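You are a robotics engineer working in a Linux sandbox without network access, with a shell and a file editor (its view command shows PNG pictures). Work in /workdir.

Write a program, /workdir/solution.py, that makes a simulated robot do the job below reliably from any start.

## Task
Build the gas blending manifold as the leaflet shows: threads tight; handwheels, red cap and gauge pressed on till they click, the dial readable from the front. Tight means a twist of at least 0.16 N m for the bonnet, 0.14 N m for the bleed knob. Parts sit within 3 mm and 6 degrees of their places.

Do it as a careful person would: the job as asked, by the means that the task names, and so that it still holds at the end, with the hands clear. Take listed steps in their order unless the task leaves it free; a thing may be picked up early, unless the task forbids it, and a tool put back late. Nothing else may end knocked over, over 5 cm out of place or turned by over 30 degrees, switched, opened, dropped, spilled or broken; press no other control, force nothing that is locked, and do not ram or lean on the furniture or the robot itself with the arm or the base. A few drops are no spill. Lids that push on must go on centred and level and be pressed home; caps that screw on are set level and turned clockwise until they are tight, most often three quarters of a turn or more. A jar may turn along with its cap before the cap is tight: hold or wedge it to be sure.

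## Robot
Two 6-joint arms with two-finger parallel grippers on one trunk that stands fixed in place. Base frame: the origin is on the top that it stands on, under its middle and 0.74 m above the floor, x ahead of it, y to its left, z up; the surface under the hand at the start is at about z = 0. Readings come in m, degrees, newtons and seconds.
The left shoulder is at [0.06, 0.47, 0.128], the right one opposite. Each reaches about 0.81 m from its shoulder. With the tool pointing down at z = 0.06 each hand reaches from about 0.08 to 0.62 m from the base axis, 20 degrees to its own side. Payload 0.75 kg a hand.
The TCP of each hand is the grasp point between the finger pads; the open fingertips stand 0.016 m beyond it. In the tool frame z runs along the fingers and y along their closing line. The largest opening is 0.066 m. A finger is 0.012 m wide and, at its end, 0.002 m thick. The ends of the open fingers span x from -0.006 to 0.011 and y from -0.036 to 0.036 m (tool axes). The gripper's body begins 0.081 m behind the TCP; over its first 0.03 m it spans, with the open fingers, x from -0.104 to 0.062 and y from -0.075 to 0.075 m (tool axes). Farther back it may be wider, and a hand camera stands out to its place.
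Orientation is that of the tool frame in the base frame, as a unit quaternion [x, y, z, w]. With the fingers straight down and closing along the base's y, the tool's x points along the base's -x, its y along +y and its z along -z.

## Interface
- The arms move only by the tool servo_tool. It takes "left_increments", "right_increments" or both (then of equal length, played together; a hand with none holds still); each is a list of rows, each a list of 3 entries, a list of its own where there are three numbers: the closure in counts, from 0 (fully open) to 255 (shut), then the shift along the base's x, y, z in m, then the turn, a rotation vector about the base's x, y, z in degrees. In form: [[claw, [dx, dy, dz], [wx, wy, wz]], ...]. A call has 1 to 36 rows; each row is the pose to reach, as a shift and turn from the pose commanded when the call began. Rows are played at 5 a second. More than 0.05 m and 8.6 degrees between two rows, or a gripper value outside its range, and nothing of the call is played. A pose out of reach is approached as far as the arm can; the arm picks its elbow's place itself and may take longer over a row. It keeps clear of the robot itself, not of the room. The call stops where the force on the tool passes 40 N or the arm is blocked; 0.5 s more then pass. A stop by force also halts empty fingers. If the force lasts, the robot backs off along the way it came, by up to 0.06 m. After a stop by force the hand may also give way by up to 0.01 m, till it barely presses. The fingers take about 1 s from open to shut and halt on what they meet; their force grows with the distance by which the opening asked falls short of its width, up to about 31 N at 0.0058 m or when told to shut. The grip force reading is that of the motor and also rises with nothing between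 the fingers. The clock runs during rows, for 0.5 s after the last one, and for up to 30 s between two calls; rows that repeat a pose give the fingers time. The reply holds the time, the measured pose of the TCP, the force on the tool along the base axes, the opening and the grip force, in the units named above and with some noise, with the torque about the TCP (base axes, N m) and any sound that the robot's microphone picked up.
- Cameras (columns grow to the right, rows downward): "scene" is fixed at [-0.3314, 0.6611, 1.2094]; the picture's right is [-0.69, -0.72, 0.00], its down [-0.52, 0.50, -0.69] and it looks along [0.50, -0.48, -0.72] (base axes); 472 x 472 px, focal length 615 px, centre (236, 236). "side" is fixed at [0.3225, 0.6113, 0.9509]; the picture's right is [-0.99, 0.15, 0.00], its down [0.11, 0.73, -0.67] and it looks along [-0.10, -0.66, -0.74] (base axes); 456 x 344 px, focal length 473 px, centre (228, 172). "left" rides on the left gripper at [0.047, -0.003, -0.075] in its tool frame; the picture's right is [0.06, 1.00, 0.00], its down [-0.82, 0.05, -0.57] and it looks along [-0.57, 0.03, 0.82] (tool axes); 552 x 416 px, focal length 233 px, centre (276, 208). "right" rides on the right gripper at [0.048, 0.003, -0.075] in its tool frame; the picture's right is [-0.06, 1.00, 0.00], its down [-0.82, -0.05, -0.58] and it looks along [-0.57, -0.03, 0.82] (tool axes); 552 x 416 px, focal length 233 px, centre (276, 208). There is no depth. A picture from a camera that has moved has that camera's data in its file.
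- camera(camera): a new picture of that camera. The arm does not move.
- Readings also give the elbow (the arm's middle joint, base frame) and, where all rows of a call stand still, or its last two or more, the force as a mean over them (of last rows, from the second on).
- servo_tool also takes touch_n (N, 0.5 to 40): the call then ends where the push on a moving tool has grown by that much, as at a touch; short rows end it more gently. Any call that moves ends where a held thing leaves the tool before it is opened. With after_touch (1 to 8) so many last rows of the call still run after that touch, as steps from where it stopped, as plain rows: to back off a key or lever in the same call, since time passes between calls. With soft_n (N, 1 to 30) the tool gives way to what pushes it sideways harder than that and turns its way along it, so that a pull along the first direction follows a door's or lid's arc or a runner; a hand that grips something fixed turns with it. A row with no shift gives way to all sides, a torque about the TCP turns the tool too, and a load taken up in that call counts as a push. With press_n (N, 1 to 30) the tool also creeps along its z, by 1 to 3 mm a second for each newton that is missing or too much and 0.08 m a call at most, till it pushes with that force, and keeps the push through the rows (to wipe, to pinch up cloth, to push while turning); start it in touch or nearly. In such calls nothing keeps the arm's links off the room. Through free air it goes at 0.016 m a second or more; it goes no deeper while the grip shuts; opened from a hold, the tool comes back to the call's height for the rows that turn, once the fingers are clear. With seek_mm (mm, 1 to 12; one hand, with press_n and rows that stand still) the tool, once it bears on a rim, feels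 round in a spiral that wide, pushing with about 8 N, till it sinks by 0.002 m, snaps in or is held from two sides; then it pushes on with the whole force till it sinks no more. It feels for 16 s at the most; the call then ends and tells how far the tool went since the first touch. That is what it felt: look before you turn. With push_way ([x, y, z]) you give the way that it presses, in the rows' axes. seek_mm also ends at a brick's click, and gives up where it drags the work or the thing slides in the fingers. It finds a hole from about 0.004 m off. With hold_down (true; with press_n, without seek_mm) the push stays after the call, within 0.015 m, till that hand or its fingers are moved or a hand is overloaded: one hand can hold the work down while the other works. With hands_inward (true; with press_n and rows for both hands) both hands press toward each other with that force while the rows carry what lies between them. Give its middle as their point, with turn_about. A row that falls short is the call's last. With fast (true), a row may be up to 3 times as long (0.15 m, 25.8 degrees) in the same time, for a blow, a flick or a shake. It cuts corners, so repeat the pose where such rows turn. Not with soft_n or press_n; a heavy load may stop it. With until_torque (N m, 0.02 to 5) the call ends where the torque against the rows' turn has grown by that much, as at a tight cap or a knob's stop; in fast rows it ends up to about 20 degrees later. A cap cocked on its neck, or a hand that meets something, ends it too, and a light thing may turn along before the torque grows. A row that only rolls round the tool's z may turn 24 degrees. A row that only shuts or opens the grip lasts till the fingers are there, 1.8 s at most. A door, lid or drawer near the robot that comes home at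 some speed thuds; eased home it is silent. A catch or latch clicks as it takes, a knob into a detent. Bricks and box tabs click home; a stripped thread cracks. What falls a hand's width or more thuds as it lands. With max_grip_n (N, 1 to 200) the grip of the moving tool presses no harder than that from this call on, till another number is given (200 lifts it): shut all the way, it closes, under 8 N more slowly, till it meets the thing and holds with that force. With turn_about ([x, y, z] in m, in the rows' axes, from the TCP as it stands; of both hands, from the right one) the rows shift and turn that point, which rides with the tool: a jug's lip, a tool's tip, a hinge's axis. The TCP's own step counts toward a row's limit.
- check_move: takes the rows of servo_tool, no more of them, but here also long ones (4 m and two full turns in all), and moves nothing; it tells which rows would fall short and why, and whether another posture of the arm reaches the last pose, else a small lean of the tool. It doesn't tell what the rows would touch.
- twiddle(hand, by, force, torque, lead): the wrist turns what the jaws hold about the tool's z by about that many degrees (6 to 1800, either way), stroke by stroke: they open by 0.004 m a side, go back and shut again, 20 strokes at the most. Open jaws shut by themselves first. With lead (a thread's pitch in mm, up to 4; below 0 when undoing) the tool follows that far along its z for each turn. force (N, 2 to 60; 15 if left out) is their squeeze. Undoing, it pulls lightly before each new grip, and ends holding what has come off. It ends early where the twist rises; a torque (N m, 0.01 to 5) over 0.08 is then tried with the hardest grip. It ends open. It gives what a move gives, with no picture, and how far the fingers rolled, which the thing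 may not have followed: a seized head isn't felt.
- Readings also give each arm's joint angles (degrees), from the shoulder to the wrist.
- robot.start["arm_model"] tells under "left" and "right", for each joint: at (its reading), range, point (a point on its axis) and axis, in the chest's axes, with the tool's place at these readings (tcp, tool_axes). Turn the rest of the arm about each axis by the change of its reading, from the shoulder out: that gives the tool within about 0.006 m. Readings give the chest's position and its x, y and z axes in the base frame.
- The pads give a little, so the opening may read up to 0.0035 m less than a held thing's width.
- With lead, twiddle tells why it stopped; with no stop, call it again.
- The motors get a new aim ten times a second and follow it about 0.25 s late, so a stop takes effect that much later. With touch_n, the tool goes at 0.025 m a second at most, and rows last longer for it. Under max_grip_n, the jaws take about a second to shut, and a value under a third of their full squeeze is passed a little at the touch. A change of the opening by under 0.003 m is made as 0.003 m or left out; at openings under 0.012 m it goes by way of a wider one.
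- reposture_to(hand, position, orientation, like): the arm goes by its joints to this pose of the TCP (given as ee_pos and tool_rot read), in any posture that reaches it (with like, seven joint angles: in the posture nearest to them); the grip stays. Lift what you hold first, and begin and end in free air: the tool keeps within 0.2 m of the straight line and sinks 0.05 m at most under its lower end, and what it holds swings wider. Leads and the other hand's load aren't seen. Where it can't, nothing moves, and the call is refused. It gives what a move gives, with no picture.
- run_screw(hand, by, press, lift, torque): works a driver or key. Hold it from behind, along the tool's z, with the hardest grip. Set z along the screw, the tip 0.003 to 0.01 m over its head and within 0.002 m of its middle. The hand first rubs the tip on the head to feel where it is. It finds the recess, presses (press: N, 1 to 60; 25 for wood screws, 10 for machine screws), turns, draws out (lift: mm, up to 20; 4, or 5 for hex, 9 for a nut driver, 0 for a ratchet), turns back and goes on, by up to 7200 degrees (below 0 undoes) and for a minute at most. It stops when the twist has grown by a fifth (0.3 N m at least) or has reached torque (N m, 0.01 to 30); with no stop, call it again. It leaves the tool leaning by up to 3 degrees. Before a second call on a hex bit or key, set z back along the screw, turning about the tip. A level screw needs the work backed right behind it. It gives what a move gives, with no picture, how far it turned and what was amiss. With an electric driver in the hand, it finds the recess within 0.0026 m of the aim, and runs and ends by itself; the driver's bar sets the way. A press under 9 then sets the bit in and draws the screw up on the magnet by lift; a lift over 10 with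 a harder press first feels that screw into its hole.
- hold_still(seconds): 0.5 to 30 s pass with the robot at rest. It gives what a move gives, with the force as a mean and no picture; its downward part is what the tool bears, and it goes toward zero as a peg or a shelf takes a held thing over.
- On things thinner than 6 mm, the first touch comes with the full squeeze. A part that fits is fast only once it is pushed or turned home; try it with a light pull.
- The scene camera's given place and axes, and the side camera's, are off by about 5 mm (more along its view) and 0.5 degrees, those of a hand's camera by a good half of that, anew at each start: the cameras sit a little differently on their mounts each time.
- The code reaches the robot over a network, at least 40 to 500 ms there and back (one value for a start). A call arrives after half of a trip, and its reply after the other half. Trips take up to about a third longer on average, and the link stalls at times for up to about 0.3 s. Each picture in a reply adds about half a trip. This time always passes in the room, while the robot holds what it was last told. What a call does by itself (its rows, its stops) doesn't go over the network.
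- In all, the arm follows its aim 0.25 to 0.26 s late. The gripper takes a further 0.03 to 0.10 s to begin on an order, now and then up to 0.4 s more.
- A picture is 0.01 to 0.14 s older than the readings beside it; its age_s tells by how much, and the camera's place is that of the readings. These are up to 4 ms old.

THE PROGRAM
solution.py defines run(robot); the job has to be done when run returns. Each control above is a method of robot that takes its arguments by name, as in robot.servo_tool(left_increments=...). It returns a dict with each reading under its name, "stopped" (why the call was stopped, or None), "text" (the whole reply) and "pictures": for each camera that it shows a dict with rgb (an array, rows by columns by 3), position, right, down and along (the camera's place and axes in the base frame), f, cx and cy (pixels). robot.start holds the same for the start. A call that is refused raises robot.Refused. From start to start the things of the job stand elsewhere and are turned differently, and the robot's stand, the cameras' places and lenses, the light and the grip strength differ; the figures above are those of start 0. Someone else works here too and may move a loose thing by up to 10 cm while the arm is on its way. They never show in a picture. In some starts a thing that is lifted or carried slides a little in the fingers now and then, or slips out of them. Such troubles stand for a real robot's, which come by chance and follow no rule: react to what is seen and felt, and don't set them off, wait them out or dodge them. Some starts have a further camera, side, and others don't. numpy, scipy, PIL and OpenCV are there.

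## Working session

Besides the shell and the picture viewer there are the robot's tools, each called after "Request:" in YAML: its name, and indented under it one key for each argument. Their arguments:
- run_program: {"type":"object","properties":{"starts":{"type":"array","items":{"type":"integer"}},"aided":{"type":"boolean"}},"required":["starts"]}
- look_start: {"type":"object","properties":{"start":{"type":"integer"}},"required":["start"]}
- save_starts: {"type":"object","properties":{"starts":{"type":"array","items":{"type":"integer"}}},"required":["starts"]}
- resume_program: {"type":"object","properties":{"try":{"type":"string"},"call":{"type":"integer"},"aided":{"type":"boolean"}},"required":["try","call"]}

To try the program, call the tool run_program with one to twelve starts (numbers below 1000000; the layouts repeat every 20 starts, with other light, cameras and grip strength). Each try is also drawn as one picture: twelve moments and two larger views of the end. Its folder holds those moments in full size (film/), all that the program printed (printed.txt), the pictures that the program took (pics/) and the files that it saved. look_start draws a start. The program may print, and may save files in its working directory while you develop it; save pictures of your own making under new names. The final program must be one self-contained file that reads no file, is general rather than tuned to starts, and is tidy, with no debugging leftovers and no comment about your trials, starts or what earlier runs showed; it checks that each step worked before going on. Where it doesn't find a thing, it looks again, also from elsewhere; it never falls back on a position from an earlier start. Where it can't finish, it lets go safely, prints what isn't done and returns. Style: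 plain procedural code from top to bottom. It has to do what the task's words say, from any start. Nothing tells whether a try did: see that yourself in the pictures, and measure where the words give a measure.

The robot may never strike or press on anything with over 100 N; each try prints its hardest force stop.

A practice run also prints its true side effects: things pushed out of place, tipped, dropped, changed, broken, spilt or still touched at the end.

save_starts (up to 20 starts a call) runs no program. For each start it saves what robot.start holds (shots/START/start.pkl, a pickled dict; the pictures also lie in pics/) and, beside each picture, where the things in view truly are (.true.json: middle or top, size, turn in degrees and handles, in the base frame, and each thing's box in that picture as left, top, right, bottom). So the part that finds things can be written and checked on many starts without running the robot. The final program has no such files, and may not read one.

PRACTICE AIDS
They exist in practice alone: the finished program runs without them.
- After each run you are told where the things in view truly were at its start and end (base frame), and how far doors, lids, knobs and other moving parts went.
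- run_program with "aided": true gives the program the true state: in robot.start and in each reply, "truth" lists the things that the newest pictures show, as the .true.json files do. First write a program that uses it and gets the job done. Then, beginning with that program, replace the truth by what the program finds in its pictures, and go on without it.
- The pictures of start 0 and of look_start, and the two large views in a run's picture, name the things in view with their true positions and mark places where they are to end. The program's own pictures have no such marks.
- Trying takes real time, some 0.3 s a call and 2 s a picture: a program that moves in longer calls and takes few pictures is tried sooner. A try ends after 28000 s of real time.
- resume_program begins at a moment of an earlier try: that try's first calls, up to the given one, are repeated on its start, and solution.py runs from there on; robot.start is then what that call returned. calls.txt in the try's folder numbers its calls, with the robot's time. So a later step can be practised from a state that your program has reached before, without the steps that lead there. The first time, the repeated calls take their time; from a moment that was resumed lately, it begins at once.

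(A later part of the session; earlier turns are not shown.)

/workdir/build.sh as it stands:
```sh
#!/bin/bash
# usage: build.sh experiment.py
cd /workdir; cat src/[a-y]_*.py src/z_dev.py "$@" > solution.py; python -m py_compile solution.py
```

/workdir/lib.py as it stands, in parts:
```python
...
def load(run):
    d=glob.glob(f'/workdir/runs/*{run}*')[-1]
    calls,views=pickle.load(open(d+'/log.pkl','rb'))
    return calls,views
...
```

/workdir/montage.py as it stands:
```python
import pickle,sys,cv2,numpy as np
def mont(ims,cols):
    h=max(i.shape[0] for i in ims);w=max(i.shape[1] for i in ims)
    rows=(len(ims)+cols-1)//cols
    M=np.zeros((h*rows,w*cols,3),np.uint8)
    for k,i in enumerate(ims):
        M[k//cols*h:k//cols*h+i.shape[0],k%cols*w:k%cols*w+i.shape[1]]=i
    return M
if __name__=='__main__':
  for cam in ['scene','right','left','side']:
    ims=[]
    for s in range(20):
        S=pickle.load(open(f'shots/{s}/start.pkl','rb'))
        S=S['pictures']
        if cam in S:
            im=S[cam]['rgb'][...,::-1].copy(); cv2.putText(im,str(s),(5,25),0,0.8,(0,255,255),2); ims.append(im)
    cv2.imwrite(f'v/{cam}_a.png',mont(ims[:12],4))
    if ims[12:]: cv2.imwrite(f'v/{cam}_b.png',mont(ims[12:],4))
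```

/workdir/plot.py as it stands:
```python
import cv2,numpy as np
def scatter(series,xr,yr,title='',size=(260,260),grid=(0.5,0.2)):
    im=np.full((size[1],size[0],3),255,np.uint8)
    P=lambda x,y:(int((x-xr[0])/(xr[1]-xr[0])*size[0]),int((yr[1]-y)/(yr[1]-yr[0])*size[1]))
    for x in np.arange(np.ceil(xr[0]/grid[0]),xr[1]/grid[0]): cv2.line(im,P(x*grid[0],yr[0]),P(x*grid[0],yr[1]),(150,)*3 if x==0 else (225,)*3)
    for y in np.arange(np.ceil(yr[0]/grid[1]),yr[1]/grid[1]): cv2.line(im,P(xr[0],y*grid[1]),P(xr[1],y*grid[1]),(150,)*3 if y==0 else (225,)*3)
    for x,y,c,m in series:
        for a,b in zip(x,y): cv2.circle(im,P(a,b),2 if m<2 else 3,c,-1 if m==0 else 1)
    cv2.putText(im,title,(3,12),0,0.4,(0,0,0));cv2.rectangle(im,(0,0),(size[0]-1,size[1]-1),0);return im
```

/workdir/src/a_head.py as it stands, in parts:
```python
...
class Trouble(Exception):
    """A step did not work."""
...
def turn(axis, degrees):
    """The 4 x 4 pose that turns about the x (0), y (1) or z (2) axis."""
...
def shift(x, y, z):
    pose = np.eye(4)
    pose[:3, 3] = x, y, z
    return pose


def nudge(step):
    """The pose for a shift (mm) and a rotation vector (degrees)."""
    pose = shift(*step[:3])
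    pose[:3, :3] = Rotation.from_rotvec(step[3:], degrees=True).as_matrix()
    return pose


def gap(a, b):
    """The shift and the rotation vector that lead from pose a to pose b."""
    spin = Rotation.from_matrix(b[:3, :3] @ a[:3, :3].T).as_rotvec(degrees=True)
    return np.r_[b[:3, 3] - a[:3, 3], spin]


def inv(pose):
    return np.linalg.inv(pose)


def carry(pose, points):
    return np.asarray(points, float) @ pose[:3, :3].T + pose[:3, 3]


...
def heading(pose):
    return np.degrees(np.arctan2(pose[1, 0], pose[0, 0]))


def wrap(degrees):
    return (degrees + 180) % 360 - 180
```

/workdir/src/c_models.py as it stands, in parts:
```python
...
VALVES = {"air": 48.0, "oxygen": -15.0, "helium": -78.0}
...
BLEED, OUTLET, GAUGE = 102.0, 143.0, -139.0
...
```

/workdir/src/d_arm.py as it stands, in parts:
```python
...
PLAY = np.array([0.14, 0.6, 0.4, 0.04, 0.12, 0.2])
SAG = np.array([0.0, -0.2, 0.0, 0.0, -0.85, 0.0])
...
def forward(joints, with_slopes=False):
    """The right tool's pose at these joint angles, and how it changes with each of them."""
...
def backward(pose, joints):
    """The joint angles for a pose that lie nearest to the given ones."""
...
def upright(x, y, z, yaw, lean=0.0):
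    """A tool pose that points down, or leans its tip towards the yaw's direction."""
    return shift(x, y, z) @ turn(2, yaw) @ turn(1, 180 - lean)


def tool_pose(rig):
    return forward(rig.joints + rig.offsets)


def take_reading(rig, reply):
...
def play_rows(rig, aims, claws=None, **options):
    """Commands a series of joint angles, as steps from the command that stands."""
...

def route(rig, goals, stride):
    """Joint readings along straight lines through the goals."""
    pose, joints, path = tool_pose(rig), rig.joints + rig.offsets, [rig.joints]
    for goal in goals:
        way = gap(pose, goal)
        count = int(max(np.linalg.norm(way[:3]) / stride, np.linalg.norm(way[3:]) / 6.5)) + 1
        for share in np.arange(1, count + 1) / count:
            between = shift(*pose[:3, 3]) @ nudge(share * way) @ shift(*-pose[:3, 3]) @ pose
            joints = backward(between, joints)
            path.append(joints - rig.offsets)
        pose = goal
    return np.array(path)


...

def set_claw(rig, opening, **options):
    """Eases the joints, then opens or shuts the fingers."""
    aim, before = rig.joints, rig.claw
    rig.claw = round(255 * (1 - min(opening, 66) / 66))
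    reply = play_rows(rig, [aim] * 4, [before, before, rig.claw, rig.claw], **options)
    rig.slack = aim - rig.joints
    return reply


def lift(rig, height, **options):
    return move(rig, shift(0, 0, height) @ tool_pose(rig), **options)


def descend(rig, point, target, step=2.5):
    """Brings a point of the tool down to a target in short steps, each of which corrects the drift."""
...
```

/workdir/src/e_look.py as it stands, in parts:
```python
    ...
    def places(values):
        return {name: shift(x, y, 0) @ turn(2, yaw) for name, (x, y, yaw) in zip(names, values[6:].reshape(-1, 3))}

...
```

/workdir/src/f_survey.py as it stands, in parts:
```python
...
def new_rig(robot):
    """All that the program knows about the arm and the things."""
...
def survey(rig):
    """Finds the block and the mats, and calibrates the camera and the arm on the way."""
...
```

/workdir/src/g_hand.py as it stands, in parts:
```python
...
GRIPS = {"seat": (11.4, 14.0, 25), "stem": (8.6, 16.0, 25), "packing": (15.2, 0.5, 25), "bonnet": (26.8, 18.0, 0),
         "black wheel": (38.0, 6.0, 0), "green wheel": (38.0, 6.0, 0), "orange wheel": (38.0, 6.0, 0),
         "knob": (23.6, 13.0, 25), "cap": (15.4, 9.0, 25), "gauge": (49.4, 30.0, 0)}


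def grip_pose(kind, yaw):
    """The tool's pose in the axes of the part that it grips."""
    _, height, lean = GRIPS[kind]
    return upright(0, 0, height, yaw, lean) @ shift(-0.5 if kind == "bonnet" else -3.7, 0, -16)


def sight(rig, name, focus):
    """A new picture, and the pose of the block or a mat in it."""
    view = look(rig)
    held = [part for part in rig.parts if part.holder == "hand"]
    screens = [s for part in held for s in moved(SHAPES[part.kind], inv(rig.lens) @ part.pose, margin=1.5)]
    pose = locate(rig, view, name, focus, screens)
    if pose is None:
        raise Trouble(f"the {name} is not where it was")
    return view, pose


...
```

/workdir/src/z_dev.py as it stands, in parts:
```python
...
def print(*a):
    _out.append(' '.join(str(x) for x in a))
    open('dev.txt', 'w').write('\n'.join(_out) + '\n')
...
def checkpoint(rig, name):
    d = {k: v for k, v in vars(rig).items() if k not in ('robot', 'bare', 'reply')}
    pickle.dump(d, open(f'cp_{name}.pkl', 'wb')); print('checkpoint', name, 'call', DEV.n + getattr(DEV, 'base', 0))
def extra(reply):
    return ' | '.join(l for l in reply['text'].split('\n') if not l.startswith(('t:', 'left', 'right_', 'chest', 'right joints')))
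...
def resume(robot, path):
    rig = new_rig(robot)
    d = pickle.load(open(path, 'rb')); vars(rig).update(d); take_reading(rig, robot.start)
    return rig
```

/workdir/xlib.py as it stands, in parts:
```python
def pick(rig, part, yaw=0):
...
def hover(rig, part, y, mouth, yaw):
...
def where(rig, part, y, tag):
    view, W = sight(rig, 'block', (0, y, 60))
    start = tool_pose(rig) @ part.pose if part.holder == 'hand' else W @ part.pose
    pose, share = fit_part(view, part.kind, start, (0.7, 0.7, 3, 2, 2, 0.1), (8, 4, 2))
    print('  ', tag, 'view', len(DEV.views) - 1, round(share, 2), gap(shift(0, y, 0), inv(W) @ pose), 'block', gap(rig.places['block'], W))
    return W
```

```bash
cd /workdir && python - <<'E'
s=open('src/d_arm.py').read()
i=s.index('def route'); j=s.index('def set_claw')
s=s[:i]+'''def route(rig, goals, stride, swing):
    """Joint readings along straight lines through the goals."""
    pose, joints, path = tool_pose(rig), rig.joints + rig.offsets, [rig.joints]
    for goal in goals:
        way = gap(pose, goal)
        count = int(max(np.linalg.norm(way[:3]) / stride, np.linalg.norm(way[3:]) / swing)) + 1
        for share in np.arange(1, count + 1) / count:
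            between = shift(*pose[:3, 3]) @ nudge(share * way) @ shift(*-pose[:3, 3]) @ pose
            joints = backward(between, joints)
            path.append(joints - rig.offsets)
        pose = goal
    return np.array(path)


def lead(path):
    """Commands for a path that run ahead of each joint by its friction."""
    return path[1:] + PLAY * np.clip(np.diff(path, axis=0) / 0.01, -1, 1)


def move(rig, *goals, stride=30.0, relax=True, trust=1.0, **options):
    """Moves through the goals; relaxed, it leaves the joints unstrained, so that they do not creep.

    The share of the miss that trust gives is put down to the arm, and the next move makes up for it.
    """
    path = route(rig, goals, stride, 18.0 if "fast" in options else 6.5)
    aims = list(lead(path))
    aims += [aims[-1], aims[-1], path[-1]] * relax
    for first in range(0, len(aims), 36):
        some = aims[first:first + 36]
        reply = play_rows(rig, some, **options)
        rig.slack = some[-1] - rig.joints
        if reply["stopped"]:
            rig.slack = -SAG
            if "until_torque" in options and "torque" in reply["stopped"]:
                return reply
            raise Trouble("the arm was stopped: " + reply["stopped"])
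    rig.slack -= trust * (path[-1] - rig.joints)
    return reply


'''+s[j:]
open('src/d_arm.py','w').write(s)
E
cat >> xlib.py <<'E'

def screw(rig, part, W, y, foot, middle, half, pitch=1.6):
    width = GRIPS[part.kind][0]; total = 0
    P = lambda: (inv(W) @ tool_pose(rig) @ inv(grip_pose(part.kind, 0, 0)))[:3, 3] - [0, y, 0]
    yaw_now = lambda: middle + wrap(heading(inv(W) @ tool_pose(rig)) - 180 - middle)
    for stroke in range(20):
        if rig.claw == 255:
            q = rig.joints[5]; by = yaw_now() - (middle - half)
            r = move(rig, *[shift(0, 0, -k / 2) @ tool_pose(rig) @ turn(2, by * k / 2) for k in (1, 2)], relax=False, trust=0, until_torque=0.15)
            total += rig.joints[5] - q
            print(f'turned {total:.1f}', P(), r['right_contact_force'], r['right_moment'], extra(r))
            if r['stopped']:
                for i in range(12):
                    q = rig.joints[5]; aim = rig.joints + rig.slack + [0, 0, 0, 0, 0, 1.2]
                    r = play_rows(rig, [aim]); rig.slack = aim - rig.joints; total += rig.joints[5] - q
                    print(f'   tighten {total:.1f}', P(), r['right_contact_force'], r['right_moment'], extra(r))
                    if r['right_moment'][2] > 0.27: return total
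            set_claw(rig, width + 14)
        a = yaw_now()
        move(rig, *[W @ shift(0, y, foot - pitch * total / 360) @ grip_pose(part.kind, a + (middle + half - a) * k / 2, 0) for k in (1, 2)], fast=True)
        print('   back', P())
        set_claw(rig, 0); print('   shut', P(), rig.opening)

def press(rig, part, W, y, steps=16, limit=38):
    P = lambda: (inv(W) @ tool_pose(rig) @ part.pose)[:3, 3] - [0, y, 0]
    for i in range(steps):
        r = lift(rig, -2.0, relax=False, trust=0)
        print('   press', P(), r['right_contact_force'], r['right_moment'], round(rig.opening, 1), extra(r))
        if r['right_contact_force'][2] > limit or 'click' in r['text']: break
E
python - <<'E'
s=open('/workdir/src/g_hand.py').read()
i=s.index('def grip_pose'); j=s.index('def sight')
s=s[:i]+'''def grip_pose(kind, yaw, lean=None):
    """The tool's pose in the axes of the part that it grips."""
    _, height, usual = GRIPS[kind]
    lean = usual if lean is None else lean
    return upright(0, 0, height, yaw, lean) @ shift(-1.0 if kind in ("bonnet", "knob") and not lean else -3.7, 0, -16)


'''+s[j:]
open('/workdir/src/g_hand.py','w').write(s)
E
cat > x6.py <<'E'
def main(robot):
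    rig = resume(robot, '/workdir/runs/014_start1/cp_bonnet.pkl')
    B = rig.places['block']
    for y in list(VALVES.values())[1::-1]:
        part = next(p for p in rig.parts if p.kind == 'bonnet' and p.holder == 'block' and p.pose[1, 3] == y)
        rig.claw = 80
        move(rig, B @ shift(0, y, 110) @ grip_pose('bonnet', 0))
        W = where(rig, part, y, 'before')
        move(rig, W @ shift(0, y, 50) @ grip_pose('bonnet', 0), stride=15)
        screw(rig, part, W, y, 50, 45, 105)
        set_claw(rig, 44); part.pose = shift(0, y, 47)
        lift(rig, 40); where(rig, part, y, 'released'); lift(rig, 40)
    checkpoint(rig, 'bonnet')
    for kind, y in ('black wheel', 48), ('green wheel', -15):
        part = next(p for p in rig.parts if p.kind == kind)
        pick(rig, part)
        W = hover(rig, part, y, 96, 0)
        descend(rig, part.pose[:3, 3], carry(W, (0, y, 97)))
        checkpoint(rig, kind)
        press(rig, part, W, y, 24, 30)
        where(rig, part, y, 'pressed')
        set_claw(rig, 56); part.holder, part.pose = 'block', shift(0, y, 85)
        lift(rig, 40); where(rig, part, y, 'released'); lift(rig, 20)
    checkpoint(rig, 'wheels')
E
./build.sh xlib.py x6.py
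```

```text
(no output)
```

Request:
resume_program:
  try: "014_start1"
  call: 317

```text
start 1: the program ran to its end; ended at 768 s after 141 calls; force stops 0; side effects: none; picture: runs/016_start1/film.png
truly, at the start (base frame, m): manifold block middle [0.302, -0.249, 0.033], turned -86.0 degrees; valve seat middle [0.248, 0.1, 0.017], turned -90.0 degrees; valve stem middle [0.306, 0.1, 0.024], turned -90.0 degrees; stem packing middle [0.366, 0.1, 0.02], turned -90.0 degrees; valve seat middle [0.248, 0.045, 0.017], turned -90.0 degrees; valve stem middle [0.306, 0.045, 0.024], turned -90.0 degrees; stem packing middle [0.366, 0.045, 0.02], turned -90.0 degrees; valve seat middle [0.248, -0.01, 0.017], turned -90.0 degrees; valve stem middle [0.306, -0.01, 0.024], turned -90.0 degrees; stem packing middle [0.366, -0.01, 0.02], turned -90.0 degrees; bonnet middle [0.248, -0.473, 0.025], turned -90.0 degrees; black handwheel middle [0.312, -0.535, 0.018], turned -90.0 degrees; bonnet middle [0.248, -0.535, 0.025], turned -90.0 degrees; green handwheel middle [0.312, -0.597, 0.018], turned -90.0 degrees; bonnet middle [0.248, -0.597, 0.025], turned -90.0 degrees; orange handwheel middle [0.312, -0.473, 0.018], turned -90.0 degrees
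truly, at the end (base frame, m): manifold block middle [0.302, -0.249, 0.033], turned -86.0 degrees; valve seat middle [0.248, 0.099, 0.017], turned -90.0 degrees; valve stem middle [0.306, 0.099, 0.024], turned -90.0 degrees; stem packing middle [0.366, 0.1, 0.02], turned -90.0 degrees; bonnet middle [0.298, -0.201, 0.064], turned -78.0 degrees; black handwheel middle [0.299, -0.202, 0.094], turned -86.0 degrees; bonnet middle [0.303, -0.264, 0.064], turned -77.0 degrees; green handwheel middle [0.304, -0.264, 0.094], turned -86.0 degrees; bonnet middle [0.248, -0.597, 0.025], turned -90.0 degrees; orange handwheel middle [0.312, -0.473, 0.018], turned -90.0 degrees; bleed knob middle [0.412, 0.08, 0.019], turned -90.0 degrees; red outlet cap middle [0.412, 0.01, 0.017], turned -90.0 degrees; line gauge middle [0.386, -0.535, 0.03], turned -90.0 degrees; manifold leaflet middle [0.58, -0.303, 0.133], turned -91.0 degrees; manifold parts board middle [0.32, -0.535, 0.008], turned -90.0 degrees; orange towel middle [0.248, 0.31, 0.019], its own corners [[0.218, 0.262, 0.003], [0.162, 0.346, 0.003], [0.197, 0.359, 0.04], [0.371, 0.225, 0.003]], 36% lying open
checkpoint wheels call 141 real time 661
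```

```bash
cd /workdir && cat $(ls -d runs/* | tail -1)/dev.txt
```

```text
   before view 0 0.74 [-0.21  0.03 50.64 -0.01 -0.91  0.  ] block [-0.76 -0.61 -0.15  0.   -0.05 -0.01]
   back [ 0.11 -0.99 49.93]
   shut [ 0.49 -0.02 50.21] 25.1
turned 209.7 [ 1.06 -0.22 49.24] [-0.2, -1.0, -0.1] [0.22, -0.18, 0.02] 
   back [-0.68 -0.35 49.31]
   shut [ 0.4   0.08 49.43] 25.1
turned 419.4 [ 0.71 -0.46 48.52] [1.2, 0.5, 7.0] [-0.26, 0.0, 0.09] 
   back [ 0.92 -0.68 48.4 ]
   shut [ 0.9  -0.45 48.43] 25.1
turned 590.8 [ 0.51  0.07 47.74] [-1.1, -0.2, -0.2] [0.05, -0.18, -0.26] stopped in row 29 (right hand): the torque grew by the amount asked; the commanded pose is now the measured one
   tighten 590.8 [ 0.51  0.07 47.74] [-0.9, -0.1, -0.2] [-0.1, -0.04, -0.11] 
   tighten 590.8 [ 0.51  0.07 47.74] [-1.7, -2.1, -0.4] [0.08, -0.13, 0.01] 
   tighten 591.2 [ 0.61 -0.03 47.68] [1.0, 0.8, 2.5] [-0.08, 0.05, 0.3] 
   released view 1 0.76 [-0.27 -0.1  48.08 -0.86 -0.63 -0.  ] block [-0.88 -0.51  0.05  0.02 -0.01  0.04]
   before view 2 0.72 [-0.29  0.   50.47  0.09 -0.42  0.  ] block [-0.53 -0.58  0.05  0.   -0.04 -0.03]
   back [ 0.26 -0.84 49.96]
   shut [ 0.42  0.04 50.29] 25.7
turned 209.8 [ 0.8  -0.2  49.35] [-1.5, -3.0, 2.9] [0.27, -0.24, 0.06] 
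   back [-0.59  1.01 49.63]
   shut [-0.81  0.81 49.63] 25.7
turned 419.5 [ 1.88 -1.45 48.83] [1.6, -1.3, 3.8] [0.05, -0.34, 0.09] 
   back [ 1.08  0.19 47.03]
   shut [ 0.78 -0.12 46.96] 25.7
turned 620.8 [-0.77  1.89 46.31] [-1.0, -0.7, -1.0] [0.11, -0.05, -0.2] stopped in row 34 (right hand): the torque grew by the amount asked; the commanded pose is now the measured one
   tighten 620.8 [-0.77  1.89 46.31] [-1.1, -1.4, 0.1] [0.06, -0.06, -0.1] 
   tighten 620.8 [-0.77  1.89 46.31] [0.4, 1.5, 2.0] [-0.25, 0.09, 0.07] 
   tighten 620.9 [-0.77  1.89 46.31] [0.6, 1.2, 1.8] [-0.12, 0.12, 0.26] 
   tighten 621.8 [-0.77  1.88 46.31] [0.6, -1.0, 0.6] [-0.12, 0.09, 0.31] 
   released view 3 0.73 [-0.06  0.16 47.9  -0.43 -0.8  -0.  ] block [-0.66 -0.47 -0.36  0.05  0.08  0.02]
checkpoint bonnet call 43
pick black wheel view 4 share 0.6 off [-0.04  0.13  0.   -0.03  0.02 -0.  ] mat [ 0.69 -0.77  1.22 -0.1  -0.55  0.24]
[52] t=656.5 closed pos [ 307.82 -526.19   30.88] F [1.64, 0.17, -0.93] M [-0.08, -0.16, 0.04] w 38.6 32.4 
   gripped view 6 share 0.66 off [-0.06 -0.55  0.02  0.27  0.99 -0.  ]
   in hand vs nominal [ 1.27  0.02  0.33  0.09  0.81 -0.33]
[54] t=661.0 lifted pos [ 307.89 -526.71  155.52] F [2.1, -0.1, -1.1] M [0.12, 0.02, -0.05] w 38.6 32.4 
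   refit view 8 0.65 [-0.32  0.    0.16  0.04  0.66  0.  ] tilt [-0.11  0.22  0.45]
checkpoint black wheel call 62
   press [-0.76 -0.46 95.22] [1.1, 0.0, 3.9] [-0.07, 0.17, -0.02] 38.6 
   press [-0.73 -0.48 93.92] [0.1, 1.1, 3.8] [-0.1, 0.17, -0.02] 38.6 
   press [-0.7  -0.64 92.22] [0.3, 0.9, 3.8] [-0.12, 0.18, -0.05] 38.6 
   press [-0.67 -0.56 90.72] [1.5, 0.0, 3.2] [-0.09, 0.24, -0.05] 38.6 
   press [-0.77 -0.87 89.42] [0.6, 1.3, 3.4] [-0.11, 0.16, -0.02] 38.6 
   press [-0.75 -0.89 88.12] [1.6, 1.4, 4.1] [-0.1, 0.16, -0.03] 38.6 
   press [-0.72 -1.01 86.02] [1.2, 1.8, 2.7] [-0.04, 0.19, -0.06] 38.6 
   press [-0.99 -1.02 84.42] [1.7, 3.0, 3.9] [-0.04, 0.15, -0.07] 38.6 
   press [-0.62 -0.6  83.73] [1.1, 1.1, 4.2] [-0.1, 0.19, -0.05] 38.6 
   press [-0.52 -0.61 83.53] [0.2, -0.2, 6.8] [-0.09, 0.23, -0.07] 38.6 
   press [-0.52 -0.61 83.43] [0.3, 0.0, 7.6] [-0.1, 0.23, -0.06] 38.6 
   press [-0.51 -0.51 83.43] [-0.2, 0.1, 7.3] [-0.09, 0.24, -0.06] 38.6 
   press [-0.51 -0.51 83.43] [0.4, -0.6, 6.9] [-0.07, 0.23, -0.03] 38.6 
   press [-0.36 -0.56 83.39] [-0.4, 0.1, 8.0] [-0.08, 0.23, -0.06] 38.6 
   press [-0.36 -0.56 83.39] [-0.1, 0.0, 7.6] [-0.08, 0.16, -0.03] 38.6 
   press [-0.36 -0.56 83.39] [0.3, 0.1, 7.3] [-0.03, 0.22, -0.08] 38.6 
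   press [-0.26 -0.56 83.39] [-1.1, 0.6, 7.5] [-0.05, 0.2, -0.04] 38.6 
   press [-0.26 -0.56 83.39] [-0.1, -0.3, 7.5] [-0.07, 0.17, -0.07] 38.6 
   press [-0.25 -0.47 83.39] [-0.8, 0.0, 7.4] [-0.02, 0.17, -0.03] 38.6 
   press [-0.25 -0.47 83.39] [-0.3, -0.5, 7.0] [-0.04, 0.16, -0.07] 38.6 
   press [-0.25 -0.47 83.39] [-1.0, -0.1, 8.0] [-0.02, 0.17, -0.06] 38.6 
   press [-0.15 -0.47 83.4 ] [0.3, -0.2, 7.2] [-0.05, 0.16, -0.03] 38.6 
   press [-0.04 -0.38 83.4 ] [-1.0, -0.8, 8.8] [-0.13, 0.26, -0.09] 38.6 
   press [ 0.03 -0.26 83.37] [0.1, -0.2, 10.2] [-0.14, 0.26, -0.03] 38.6 
   pressed view 9 0.67 [-0.65 -0.45 83.44  0.13  0.46 -0.35] block [-0.69 -0.74 -0.08 -0.03 -0.12 -0.06]
   released view 10 0.6 [-0.09 -0.18 84.16  0.32  0.72 -0.  ] block [-0.43 -0.4  -0.42 -0.    0.02 -0.03]
pick green wheel view 11 share 0.71 off [-0.07  0.07 -0.01 -0.01  0.1  -0.  ] mat [ 0.65 -1.03  1.39 -0.17 -0.48 -0.05]
[100] t=718.0 closed pos [ 311.73 -587.33   31.58] F [2.17, -1.29, 0.74] M [0.11, 0.19, -0.04] w 38.9 33.0 
   gripped view 13 share 0.68 off [ 0.11 -0.05 -0.01  0.07  0.51 -0.  ]
   in hand vs nominal [-0.64  0.06  0.51  0.33  1.02 -0.49]
[102] t=722.4 lifted pos [ 312.51 -587.24  155.67] F [0.8, -0.7, -0.6] M [0.1, 0.04, -0.02] w 38.9 33.2 
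   refit view 15 0.7 [ 0.04  0.04 -0.33  0.14  0.32 -0.  ] tilt [0.04 0.25 0.25]
checkpoint green wheel call 112
   press [ 0.08 -0.86 94.15] [1.1, 0.8, 4.2] [-0.04, 0.19, -0.03] 38.9 
   press [-0.13 -1.26 92.35] [1.4, 0.2, 3.7] [-0.09, 0.18, -0.01] 38.9 
   press [-0.16 -1.15 89.96] [1.4, 1.7, 3.2] [-0.08, 0.18, -0.04] 38.9 
   press [-0.03 -1.19 88.06] [1.1, 0.7, 4.4] [-0.1, 0.22, -0.03] 38.9 
   press [ 0.42 -1.26 85.76] [0.8, 1.4, 2.6] [-0.04, 0.19, -0.05] 38.9 
   press [ 0.63 -0.85 83.92] [0.7, 0.2, 4.3] [-0.05, 0.2, -0.04] 38.9 
   press [ 0.87 -0.59 83.53] [1.8, 1.5, 8.5] [-0.09, 0.27, -0.06] 38.9 
   press [ 1.16 -0.29 83.2 ] [-0.3, 0.3, 10.6] [-0.12, 0.33, -0.06] 38.9 
   press [ 1.44 -0.08 83.08] [-0.1, -0.3, 11.2] [-0.21, 0.28, -0.01] 38.9 
   press [ 1.45  0.01 83.08] [-0.2, -0.6, 11.8] [-0.22, 0.27, -0.02] 38.9 
   press [ 1.45  0.01 83.08] [-0.7, 0.5, 12.2] [-0.19, 0.26, -0.02] 38.9 
   press [ 1.46  0.11 83.08] [-1.0, 0.0, 12.5] [-0.16, 0.26, -0.04] 38.9 
   press [ 1.6   0.07 83.04] [-2.9, -1.4, 11.1] [-0.14, 0.21, 0.02] 38.9 
   press [ 1.67  0.33 83.1 ] [0.1, 1.3, 15.2] [-0.17, 0.46, -0.04] 38.9 
   press [ 1.68  0.42 83.  ] [-0.8, -0.5, 15.2] [-0.16, 0.46, -0.09] 38.9 
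   press [ 1.68  0.42 83.  ] [-1.2, -0.4, 14.9] [-0.13, 0.46, -0.08] 38.9 
   press [ 1.74  0.44 82.98] [-0.1, 0.5, 13.9] [-0.11, 0.41, -0.05] 38.9 
   press [ 1.74  0.44 82.98] [-2.3, -0.4, 15.1] [-0.17, 0.42, -0.06] 38.9 
   press [ 1.75  0.54 82.98] [-1.0, -1.3, 13.8] [-0.14, 0.43, -0.08] 38.9 
   press [ 1.75  0.54 82.98] [-1.6, -0.1, 13.6] [-0.18, 0.44, -0.09] 38.9 
   press [ 1.75  0.54 82.98] [-1.6, -1.6, 14.0] [-0.09, 0.42, -0.05] 38.9 
   press [ 1.75  0.54 82.98] [-1.8, -0.2, 13.5] [-0.11, 0.4, -0.04] 38.9 
   press [ 1.75  0.54 82.98] [-1.5, -1.4, 13.4] [-0.09, 0.4, -0.08] 38.9 
   press [ 1.75  0.54 82.98] [-1.7, -2.1, 14.2] [-0.12, 0.38, -0.04] 38.9 
   pressed view 16 0.69 [ 0.84  0.65 83.05  0.23 -0.25 -0.42] block [-0.99 -0.71 -0.06  0.01 -0.04 -0.06]
   released view 17 0.71 [ 0.29  0.18 82.98 -0.08  0.84  0.  ] block [-0.89 -0.54  0.18 -0.08  0.02 -0.  ]
checkpoint wheels call 141
```

```bash
cd /workdir && cat > /tmp/k.py <<'E'
exec(open('/workdir/lib.py').read())
from plot import scatter
for runs,s in [(['010_start1','014_start1'],1),(['010_start2'],2)]:
    S=pickle.load(open(f'shots/{s}/start.pkl','rb'))
    calls=sum([load(r)[0] for r in runs],[])
    R=upright(0,0,0,0)[:3,:3]; p=1000*np.array(S['right_ee_pos']); D=[];T=[]
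    for n,(name,k,o) in enumerate(calls):
        if name=='servo_tool' and 'right_increments' in k:
            c,d,w=k['right_increments'][-1]; p=p+1000*np.array(d); R=Rotation.from_rotvec(w,degrees=True).as_matrix()@R
            P=shift(*1000*np.array(o['right_ee_pos'])); P[:3,:3]=Rotation.from_quat(o['right_tool_rot']).as_matrix()
            C=shift(*p); C[:3,:3]=R
            q=backward(P,np.delete(o['right_joint angles'],2)); D.append(backward(C,q)-q)
            J=forward(q,True)[1].copy(); J[:3]=np.degrees(J[:3])/1000
            T.append(-J.T@np.r_[o['right_contact_force'],-np.array(o['right_moment'])*MS] if (MS:=-1) else 0)
    D=np.array(D);T=np.array(T)
    print([ (round(np.polyfit(D[:,j],T[:,j],1)[0],2),round(1/np.polyfit(T[:,j],D[:,j],1)[0],2),round(np.corrcoef(T[:,j],D[:,j])[0,1],2)) for j in range(6)])
    ims=[scatter([(D[:,j],T[:,j],(200,0,0),0)],(-2.5,2.5),(-1.2*abs(T[:,j]).max(),1.2*abs(T[:,j]).max()),f'j{j} max {abs(T[:,j]).max():.2f}',grid=(0.5,1)) for j in range(6)]
    cv2.imwrite(f'v/k{s}.png',mont(ims,6))
cv2.imwrite('v/a.png',np.vstack([cv2.imread('v/k1.png'),cv2.imread('v/k2.png')]))
E
python /tmp/k.py
```

```text
[(np.float64(0.7), np.float64(3.11), np.float64(0.47)), (np.float64(1.35), np.float64(3.77), np.float64(0.6)), (np.float64(2.4), np.float64(6.52), np.float64(0.61)), (np.float64(0.01), np.float64(67.52), np.float64(0.01)), (np.float64(0.19), np.float64(13.48), np.float64(0.12)), (np.float64(0.05), np.float64(0.3), np.float64(0.4))]
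[(np.float64(0.5), np.float64(4.87), np.float64(0.32)), (np.float64(0.96), np.float64(4.3), np.float64(0.47)), (np.float64(1.71), np.float64(6.55), np.float64(0.51)), (np.float64(-0.07), np.float64(-1.87), np.float64(-0.19)), (np.float64(0.21), np.float64(12.43), np.float64(0.13)), (np.float64(-0.02), np.float64(-1.11), np.float64(-0.12))]
```

View /workdir/v/a.png

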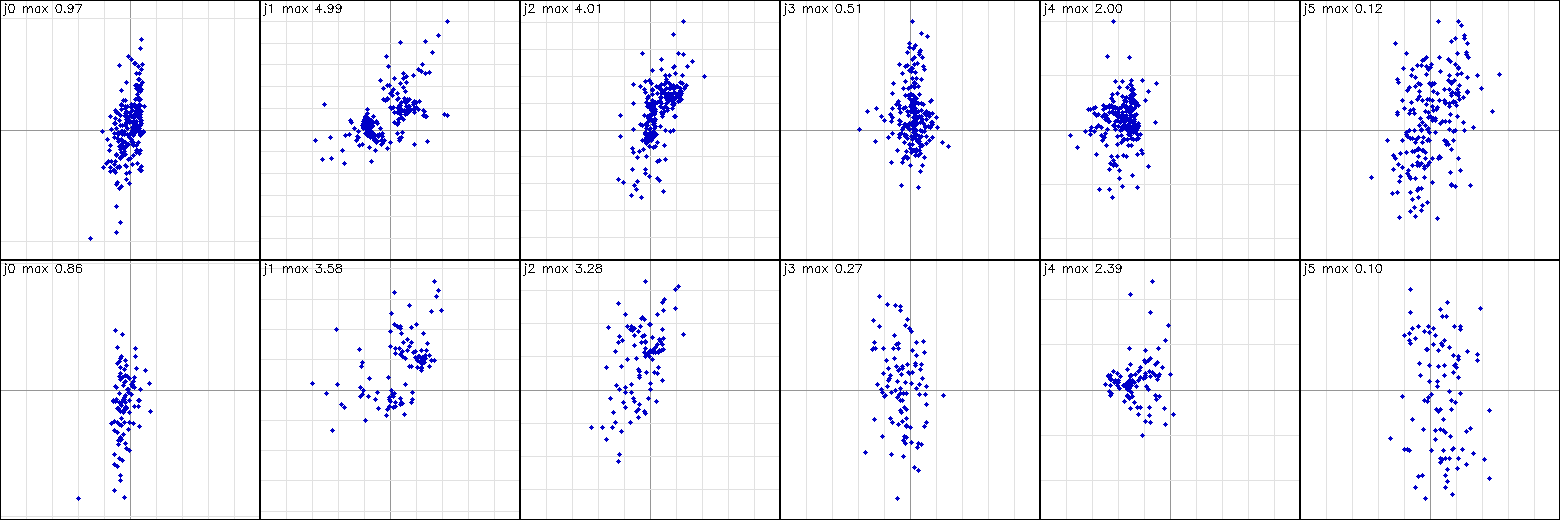

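```bash
cd /workdir && cat > x6.py <<'E'
def main(robot):
    rig = resume(robot, '/workdir/runs/016_start1/cp_wheels.pkl')
    B = rig.places['block']
    for kind, y in ('black wheel', 48), ('green wheel', -15):
        part = next(p for p in rig.parts if p.kind == kind); part.pose = shift(0, y, 83.4)
        rig.claw = 20
        move(rig, B @ shift(0, y, 125) @ grip_pose(kind, 0))
        W = where(rig, part, y, 'before')
        move(rig, W @ shift(0, y, 92) @ grip_pose(kind, 0), stride=15, relax=False)
        descend(rig, inv(grip_pose(kind, 0))[:3, 3], carry(W, (0, y, 83.4)))
        set_claw(rig, 0)
        part.pose = inv(tool_pose(rig)) @ W @ part.pose; part.holder = 'hand'
        P = lambda: gap(shift(0, y, 0), inv(W) @ tool_pose(rig) @ part.pose)
        if y > 0:
            for n in 5, 10, 14, 18, 22, 26, 30:
                r = take_reading(rig, robot.servo_tool(right_increments=[[255, [0, 0, 0], [0, 0, 0]]] * 10, press_n=n))
                print('press_n', n, P(), r.get('right_mean force'), r['right_contact_force'], r['right_moment'], r['t'], extra(r))
                if 'click' in r['text']: break
            rig.slack = -SAG
        else:
            q0 = rig.joints; J = forward(q0 + rig.offsets, True)[1][:3]
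            K = np.radians([43, 265, 227, 10, 37, 10])
            tau = np.degrees(J.T) @ [0, 0, -1e-3]
            for n in range(4, 44, 4):
                aim = q0 + tau * n / K
                r = play_rows(rig, [aim] * 3); rig.slack = aim - rig.joints
                print('push', n, P(), r.get('right_mean force'), r['right_moment'], rig.slack, extra(r))
                if 'click' in r['text'] or r['stopped']: break
        where(rig, part, y, 'pressed')
        set_claw(rig, 56); part.holder, part.pose = 'block', shift(0, y, 82)
        lift(rig, 40); where(rig, part, y, 'released'); lift(rig, 20)
    checkpoint(rig, 'wheels')
E
./build.sh xlib.py x6.py; tail -1 runs/016_start1/calls.txt
```

```text
458 767.6 s servo_tool
```

Request:
resume_program:
  try: "016_start1"
  call: 458

```text
start 1: the program ran to its end; ended at 836 s after 42 calls; force stops 0; side effects: none; picture: runs/017_start1/film.png
truly, at the start (base frame, m): manifold block middle [0.302, -0.249, 0.033], turned -86.0 degrees; valve seat middle [0.248, 0.1, 0.017], turned -90.0 degrees; valve stem middle [0.306, 0.1, 0.024], turned -90.0 degrees; stem packing middle [0.366, 0.1, 0.02], turned -90.0 degrees; valve seat middle [0.248, 0.045, 0.017], turned -90.0 degrees; valve stem middle [0.306, 0.045, 0.024], turned -90.0 degrees; stem packing middle [0.366, 0.045, 0.02], turned -90.0 degrees; valve seat middle [0.248, -0.01, 0.017], turned -90.0 degrees; valve stem middle [0.306, -0.01, 0.024], turned -90.0 degrees; stem packing middle [0.366, -0.01, 0.02], turned -90.0 degrees; bonnet middle [0.248, -0.473, 0.025], turned -90.0 degrees; black handwheel middle [0.312, -0.535, 0.018], turned -90.0 degrees; bonnet middle [0.248, -0.535, 0.025], turned -90.0 degrees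; green handwheel middle [0.312, -0.597, 0.018], turned -90.0 degrees; bonnet middle [0.248, -0.597, 0.025], turned -90.0 degrees; orange handwheel middle [0.312, -0.473, 0.018], turned -90.0 degrees
truly, at the end (base frame, m): manifold block middle [0.302, -0.249, 0.033], turned -86.0 degrees; valve seat middle [0.248, 0.099, 0.017], turned -90.0 degrees; valve stem middle [0.306, 0.099, 0.024], turned -90.0 degrees; stem packing middle [0.366, 0.1, 0.02], turned -90.0 degrees; bonnet middle [0.299, -0.201, 0.064], turned -78.0 degrees; black handwheel middle [0.298, -0.201, 0.093], turned -82.0 degrees; green handwheel middle [0.303, -0.265, 0.093], turned -86.0 degrees; bonnet middle [0.248, -0.597, 0.025], turned -90.0 degrees; orange handwheel middle [0.312, -0.473, 0.018], turned -90.0 degrees; bleed knob middle [0.412, 0.08, 0.019], turned -90.0 degrees; red outlet cap middle [0.412, 0.01, 0.017], turned -90.0 degrees; line gauge middle [0.386, -0.535, 0.03], turned -90.0 degrees; manifold leaflet middle [0.58, -0.303, 0.133], turned -91.0 degrees; manifold parts board middle [0.32, -0.535, 0.008], turned -90.0 degrees; orange towel middle [0.248, 0.31, 0.019], its own corners [[0.218, 0.262, 0.003], [0.162, 0.346, 0.003], [0.197, 0.359, 0.04], [0.371, 0.225, 0.003]], 36% lying open; valve parts board middle [0.32, 0.044, 0.01], turned -90.0 degrees
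checkpoint wheels call 42 real time 678
```

```bash
cd /workdir && cat $(ls -d runs/* | tail -1)/dev.txt
```

```text
   before view 0 0.58 [ 0.05 -0.19 83.99  0.36  0.61 -0.  ] block [-0.61 -0.63 -0.16 -0.01 -0.01 -0.04]
press_n 5 [ 0.38  0.51 82.84  0.21 -0.24 -0.02] [-1.94, -1.2, 7.87] [-2.1, -1.4, 8.2] [-0.2, 0.25, -0.01] 780.1 
press_n 10 [ 0.44  0.54 82.61  0.32 -0.36 -0.03] [-2.92, -1.96, 13.11] [-2.7, -2.2, 13.2] [-0.3, 0.4, -0.04] 782.9 
press_n 14 [ 0.37  0.69 82.52  0.44 -0.37  0.08] [-4.14, -3.38, 16.75] [-5.3, -3.6, 16.4] [-0.37, 0.35, -0.02] 785.7 
press_n 18 [-0.    0.14 81.39  0.54 -0.5   0.05] [-6.43, -6.26, 20.02] [-8.3, -8.6, 21.9] [-0.39, 0.53, -0.07] 788.6 heard: snap
press_n 22 [ 0.18  0.25 81.16  0.66 -0.62  0.16] [-7.84, -7.59, 24.68] [-8.5, -7.7, 24.7] [-0.42, 0.46, -0.04] 791.4 
press_n 26 [ 0.49  0.23 80.99  0.75 -0.85  0.03] [-8.97, -8.92, 28.36] [-8.5, -9.1, 28.1] [-0.44, 0.54, -0.03] 794.3 
press_n 30 [ 1.07  0.45 80.56  0.74 -0.97  0.02] [-10.11, -10.13, 32.73] [-10.2, -10.0, 32.9] [-0.47, 0.55, -0.05] 797.1 
   pressed view 1 0.66 [ 0.43  0.54 81.8   0.51  3.2   0.21] block [-0.61 -0.76  0.12  0.03 -0.19 -0.09]
   released view 2 0.49 [-0.28  0.33 82.31 -0.37  0.07  0.  ] block [-0.45 -0.73 -0.03  0.   -0.16 -0.04]
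   before view 3 0.72 [ 0.39  0.17 82.87 -0.08  1.07 -0.  ] block [-0.77 -0.63 -0.09 -0.09  0.   -0.03]
push 4 [-0.1  -0.   83.3   0.   -0.    0.11] [2.19, 2.63, 2.79] [-0.16, 0.14, -0.05] [-0.01  0.28  0.24  0.01  0.02  0.1 ] 
push 8 [-0.35 -0.06 83.14  0.01  0.11  0.12] [1.3, 1.51, 5.48] [0.18, -0.03, -0.04] [ 0.02  0.53  0.52 -0.07 -0.04  0.17] 
push 12 [-0.8  -0.71 82.93  0.02  0.11  0.22] [1.12, 1.51, 10.14] [0.23, -0.07, -0.05] [ 0.07  0.92  0.61 -0.07  0.03  0.33] 
push 16 [-0.67 -0.56 82.74  0.13  0.1   0.22] [3.2, 3.19, 15.85] [-0.1, 0.35, -0.06] [ 0.12  1.2   0.84 -0.16  0.14  0.42] 
push 20 [-0.85 -0.88 82.5   0.12 -0.02  0.21] [1.34, 2.3, 18.13] [0.02, 0.21, -0.07] [ 0.09  1.57  0.95 -0.07  0.28  0.35] 
push 24 [-1.58 -0.72 81.64  0.12  0.1   0.2 ] [1.92, 2.79, 19.13] [0.22, 0.03, -0.06] [ 0.04  1.8   1.1  -0.13  0.36  0.32] heard: snap
push 28 [-1.67 -0.71 81.54  0.12  0.1   0.2 ] [2.22, 3.17, 22.76] [0.17, 0.02, -0.03] [ 0.03  2.08  1.35 -0.13  0.38  0.3 ] 
push 32 [-1.74 -0.55 81.35  0.24  0.09  0.2 ] [5.46, 6.02, 30.7] [-0.03, 0.43, -0.1] [ 0.06  2.38  1.55 -0.22  0.49  0.37] 
push 36 [-1.8  -0.56 81.21  0.21 -0.02 -0.15] [3.78, 4.52, 34.07] [-0.04, 0.42, -0.11] [-0.    2.71  1.74 -0.12  0.6  -0.08] 
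push 40 [-2.04 -0.42 81.15  0.22  0.1  -0.15] [2.03, 2.95, 36.74] [0.15, 0.26, -0.08] [ 0.01  2.94  2.05 -0.2   0.51 -0.03] 
   pressed view 4 0.68 [-1.36 -0.58 82.31  0.58  1.7  -0.02] block [-1.36 -0.05 -0.14  0.12 -0.03 -0.06]
   released view 5 0.72 [-0.12 -0.37 81.22  0.72  0.54 -0.  ] block [-0.73 -0.56 -0.13 -0.07 -0.09 -0.02]
checkpoint wheels call 42
```

```bash
cd /workdir && python - <<'E'
s=open('/workdir/src/g_hand.py').read()
s=s.replace('"knob": (23.6, 13.0, 25)','"knob": (23.6, 15.0, 25)')
open('/workdir/src/g_hand.py','w').write(s)
s=open('/workdir/xlib.py').read()
s=s[:s.index('def press(')]+'''def press(rig, part, W, y, most=36):
    P = lambda: gap(shift(0, y, 0), inv(W) @ tool_pose(rig) @ part.pose)
    q0 = rig.joints; J = forward(q0 + rig.offsets, True)[1][:3]
    K = np.radians([43, 285, 227, 10, 37, 10])
    tau = np.degrees(J.T) @ [0, 0, -1e-3]
    for n in range(8, most + 1, 4):
        aim = q0 + tau * n / K
        r = play_rows(rig, [aim] * 3); rig.slack = aim - rig.joints
        print('   push', n, P(), r.get('right_mean force'), r['right_moment'], rig.slack, round(rig.opening, 1), extra(r))
        if 'heard' in r['text'] or r['stopped']: break

def feel_down(rig, part, W, y, low):
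    P = lambda: (inv(W) @ tool_pose(rig) @ part.pose)[:3, 3] - [0, y, 0]
    for i in range(14):
        z = P()[2]
        r = move(rig, shift(*(carry(W, (0, y, z - 2.5)) - carry(tool_pose(rig), part.pose[:3, 3]))) @ tool_pose(rig), relax=False, trust=0.3)
        print('   down', P(), r['right_contact_force'], extra(r))
        if z - P()[2] < 0.8 and r['right_contact_force'][2] > 7 or P()[2] < low: break
'''
open('/workdir/xlib.py','w').write(s)
E
cat > x7.py <<'E'
def main(robot):
    rig = new_rig(robot)
    survey(rig)
    checkpoint(rig, 'survey')
    part = next(p for p in rig.parts if p.kind == 'knob'); y = BLEED
    pick(rig, part)
    W = hover(rig, part, y, 58.5, 30)
    descend(rig, part.pose[:3, 3], carry(W, (0, y, 60)))
    feel_down(rig, part, W, y, 46)
    where(rig, part, y, 'set')
    z = (inv(W) @ tool_pose(rig) @ part.pose)[2, 3]
    set_claw(rig, 40); part.holder, part.pose = 'block', shift(0, y, z)
    lift(rig, 50); W = where(rig, part, y, 'released')
    move(rig, W @ shift(0, y, z + 50) @ grip_pose('knob', 90, 0)); W = where(rig, part, y, 'upright')
    move(rig, W @ shift(0, y, z + 6) @ grip_pose('knob', 90, 0), stride=15); W = where(rig, part, y, 'low')
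    screw(rig, part, W, y, z, 90, 45, 1.2)
    set_claw(rig, 36); lift(rig, 50); where(rig, part, y, 'tight'); lift(rig, 30)
    checkpoint(rig, 'knob')
    for kind, y, yaw in ('cap', OUTLET, 20), ('gauge', GAUGE, 90):
        part = next(p for p in rig.parts if p.kind == kind)
        pick(rig, part, yaw)
        W = hover(rig, part, y, 65, yaw)
        descend(rig, part.pose[:3, 3], carry(W, (0, y, 66.5)))
        feel_down(rig, part, W, y, 46)
        where(rig, part, y, 'set')
        press(rig, part, W, y)
        where(rig, part, y, 'pressed')
        z = (inv(W) @ tool_pose(rig) @ part.pose)[2, 3]
        set_claw(rig, GRIPS[kind][0] + 16); part.holder, part.pose = 'block', shift(0, y, z)
        lift(rig, 40); where(rig, part, y, 'released'); lift(rig, 40)
E
./build.sh xlib.py x7.py
```

```text
(no output)
```

Request:
run_program:
  starts: [3,4]

```text
start 3: the program ran to its end; ended at 39 s after 24 calls; force stops 0; side effects: blend bleed is still touched; picture: runs/018_start3/film.png
truly, at the start (base frame, m): manifold block middle [0.316, -0.244, 0.033], turned -77.0 degrees; valve seat middle [0.248, 0.1, 0.017], turned -90.0 degrees; valve stem middle [0.306, 0.1, 0.024], turned -90.0 degrees; stem packing middle [0.366, 0.1, 0.02], turned -90.0 degrees; valve seat middle [0.248, 0.045, 0.017], turned -90.0 degrees; valve stem middle [0.306, 0.045, 0.024], turned -90.0 degrees; stem packing middle [0.366, 0.045, 0.02], turned -90.0 degrees; valve seat middle [0.248, -0.01, 0.017], turned -90.0 degrees; valve stem middle [0.306, -0.01, 0.024], turned -90.0 degrees; stem packing middle [0.366, -0.01, 0.02], turned -90.0 degrees; bonnet middle [0.248, -0.473, 0.025], turned -90.0 degrees; black handwheel middle [0.312, -0.535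, 0.018], turned -90.0 degrees; bonnet middle [0.248, -0.535, 0.025], turned -90.0 degrees; green handwheel middle [0.312, -0.597, 0.018], turned -90.0 degrees; bonnet middle [0.248, -0.597, 0.025], turned -90.0 degrees; orange handwheel middle [0.312, -0.473, 0.018], turned -90.0 degrees
truly, at the end (base frame, m): manifold block middle [0.316, -0.244, 0.033], turned -77.0 degrees; valve seat middle [0.248, 0.1, 0.017], turned -90.0 degrees; valve stem middle [0.306, 0.1, 0.024], turned -90.0 degrees; stem packing middle [0.366, 0.1, 0.02], turned -90.0 degrees; valve seat middle [0.248, 0.045, 0.017], turned -90.0 degrees; valve stem middle [0.306, 0.045, 0.024], turned -90.0 degrees; stem packing middle [0.366, 0.045, 0.02], turned -90.0 degrees; valve seat middle [0.248, -0.01, 0.017], turned -90.0 degrees; valve stem middle [0.306, -0.01, 0.024], turned -90.0 degrees; stem packing middle [0.366, -0.01, 0.02], turned -90.0 degrees; bonnet middle [0.248, -0.473, 0.025], turned -90.0 degrees; black handwheel middle [0.312, -0.535, 0.018], turned -90.0 degrees; bonnet middle [0.248, -0.535, 0.025], turned -90.0 degrees; green handwheel middle [0.312, -0.597, 0.018], turned -90.0 degrees; bonnet middle [0.248, -0.597, 0.025], turned -90.0 degrees; orange handwheel middle [0.312, -0.473, 0.018], turned -90.0 degrees
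d(between, joints)
  File "solution.py", line 387, in backward
    raise Trouble("a pose is out of reach")
<run_path>.Trouble: a pose is out of reach
 real time 62

start 4: the program ran to its end; ended at 300 s after 135 calls; force stops 0; side effects: blend outlet is still touched; picture: runs/018_start4/film.png
truly, at the start (base frame, m): manifold block middle [0.342, -0.249, 0.033], turned -89.0 degrees; valve seat middle [0.248, 0.1, 0.017], turned -90.0 degrees; valve stem middle [0.306, 0.1, 0.024], turned -90.0 degrees; stem packing middle [0.366, 0.1, 0.02], turned -90.0 degrees; valve seat middle [0.248, 0.045, 0.017], turned -90.0 degrees; valve stem middle [0.306, 0.045, 0.024], turned -90.0 degrees; stem packing middle [0.366, 0.045, 0.02], turned -90.0 degrees; valve seat middle [0.248, -0.01, 0.017], turned -90.0 degrees; valve stem middle [0.306, -0.01, 0.024], turned -90.0 degrees; stem packing middle [0.366, -0.01, 0.02], turned -90.0 degrees; bonnet middle [0.248, -0.473, 0.025], turned -90.0 degrees; black handwheel middle [0.312, -0.535, 0.018], turned -90.0 degrees; bonnet middle [0.248, -0.535, 0.025], turned -90.0 degrees; green handwheel middle [0.312, -0.597, 0.018], turned -90.0 degrees; bonnet middle [0.248, -0.597, 0.025], turned -90.0 degrees; orange handwheel middle [0.312, -0.473, 0.018], turned -90.0 degrees
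truly, at the end (base frame, m): manifold block middle [0.341, -0.25, 0.033], turned -89.0 degrees; valve seat middle [0.248, 0.1, 0.017], turned -90.0 degrees; valve stem middle [0.306, 0.1, 0.024], turned -90.0 degrees; stem packing middle [0.366, 0.1, 0.02], turned -90.0 degrees; valve seat middle [0.248, 0.045, 0.017], turned -90.0 degrees; valve stem middle [0.306, 0.045, 0.024], turned -90.0 degrees; stem packing middle [0.366, 0.045, 0.02], turned -90.0 degrees; valve seat middle [0.248, -0.01, 0.017], turned -90.0 degrees; valve stem middle [0.306, -0.01, 0.024], turned -90.0 degrees; stem packing middle [0.366, -0.01, 0.02], turned -90.0 degrees; bonnet middle [0.248, -0.473, 0.025], turned -90.0 degrees; black handwheel middle [0.312, -0.535, 0.018], turned -90.0 degrees; bonnet middle [0.248, -0.535, 0.025], turned -90.0 degrees; green handwheel middle [0.312, -0.597, 0.018], turned -90.0 degrees; bonnet middle [0.248, -0.597, 0.025], turned -90.0 degrees; orange handwheel middle [0.312, -0.473, 0.018], turned -90.0 degrees
^
  File "solution.py", line 660, in sight
    raise Trouble(f"the {name} is not where it was")
<run_path>.Trouble: the valve mat is not where it was
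 real time 480
```

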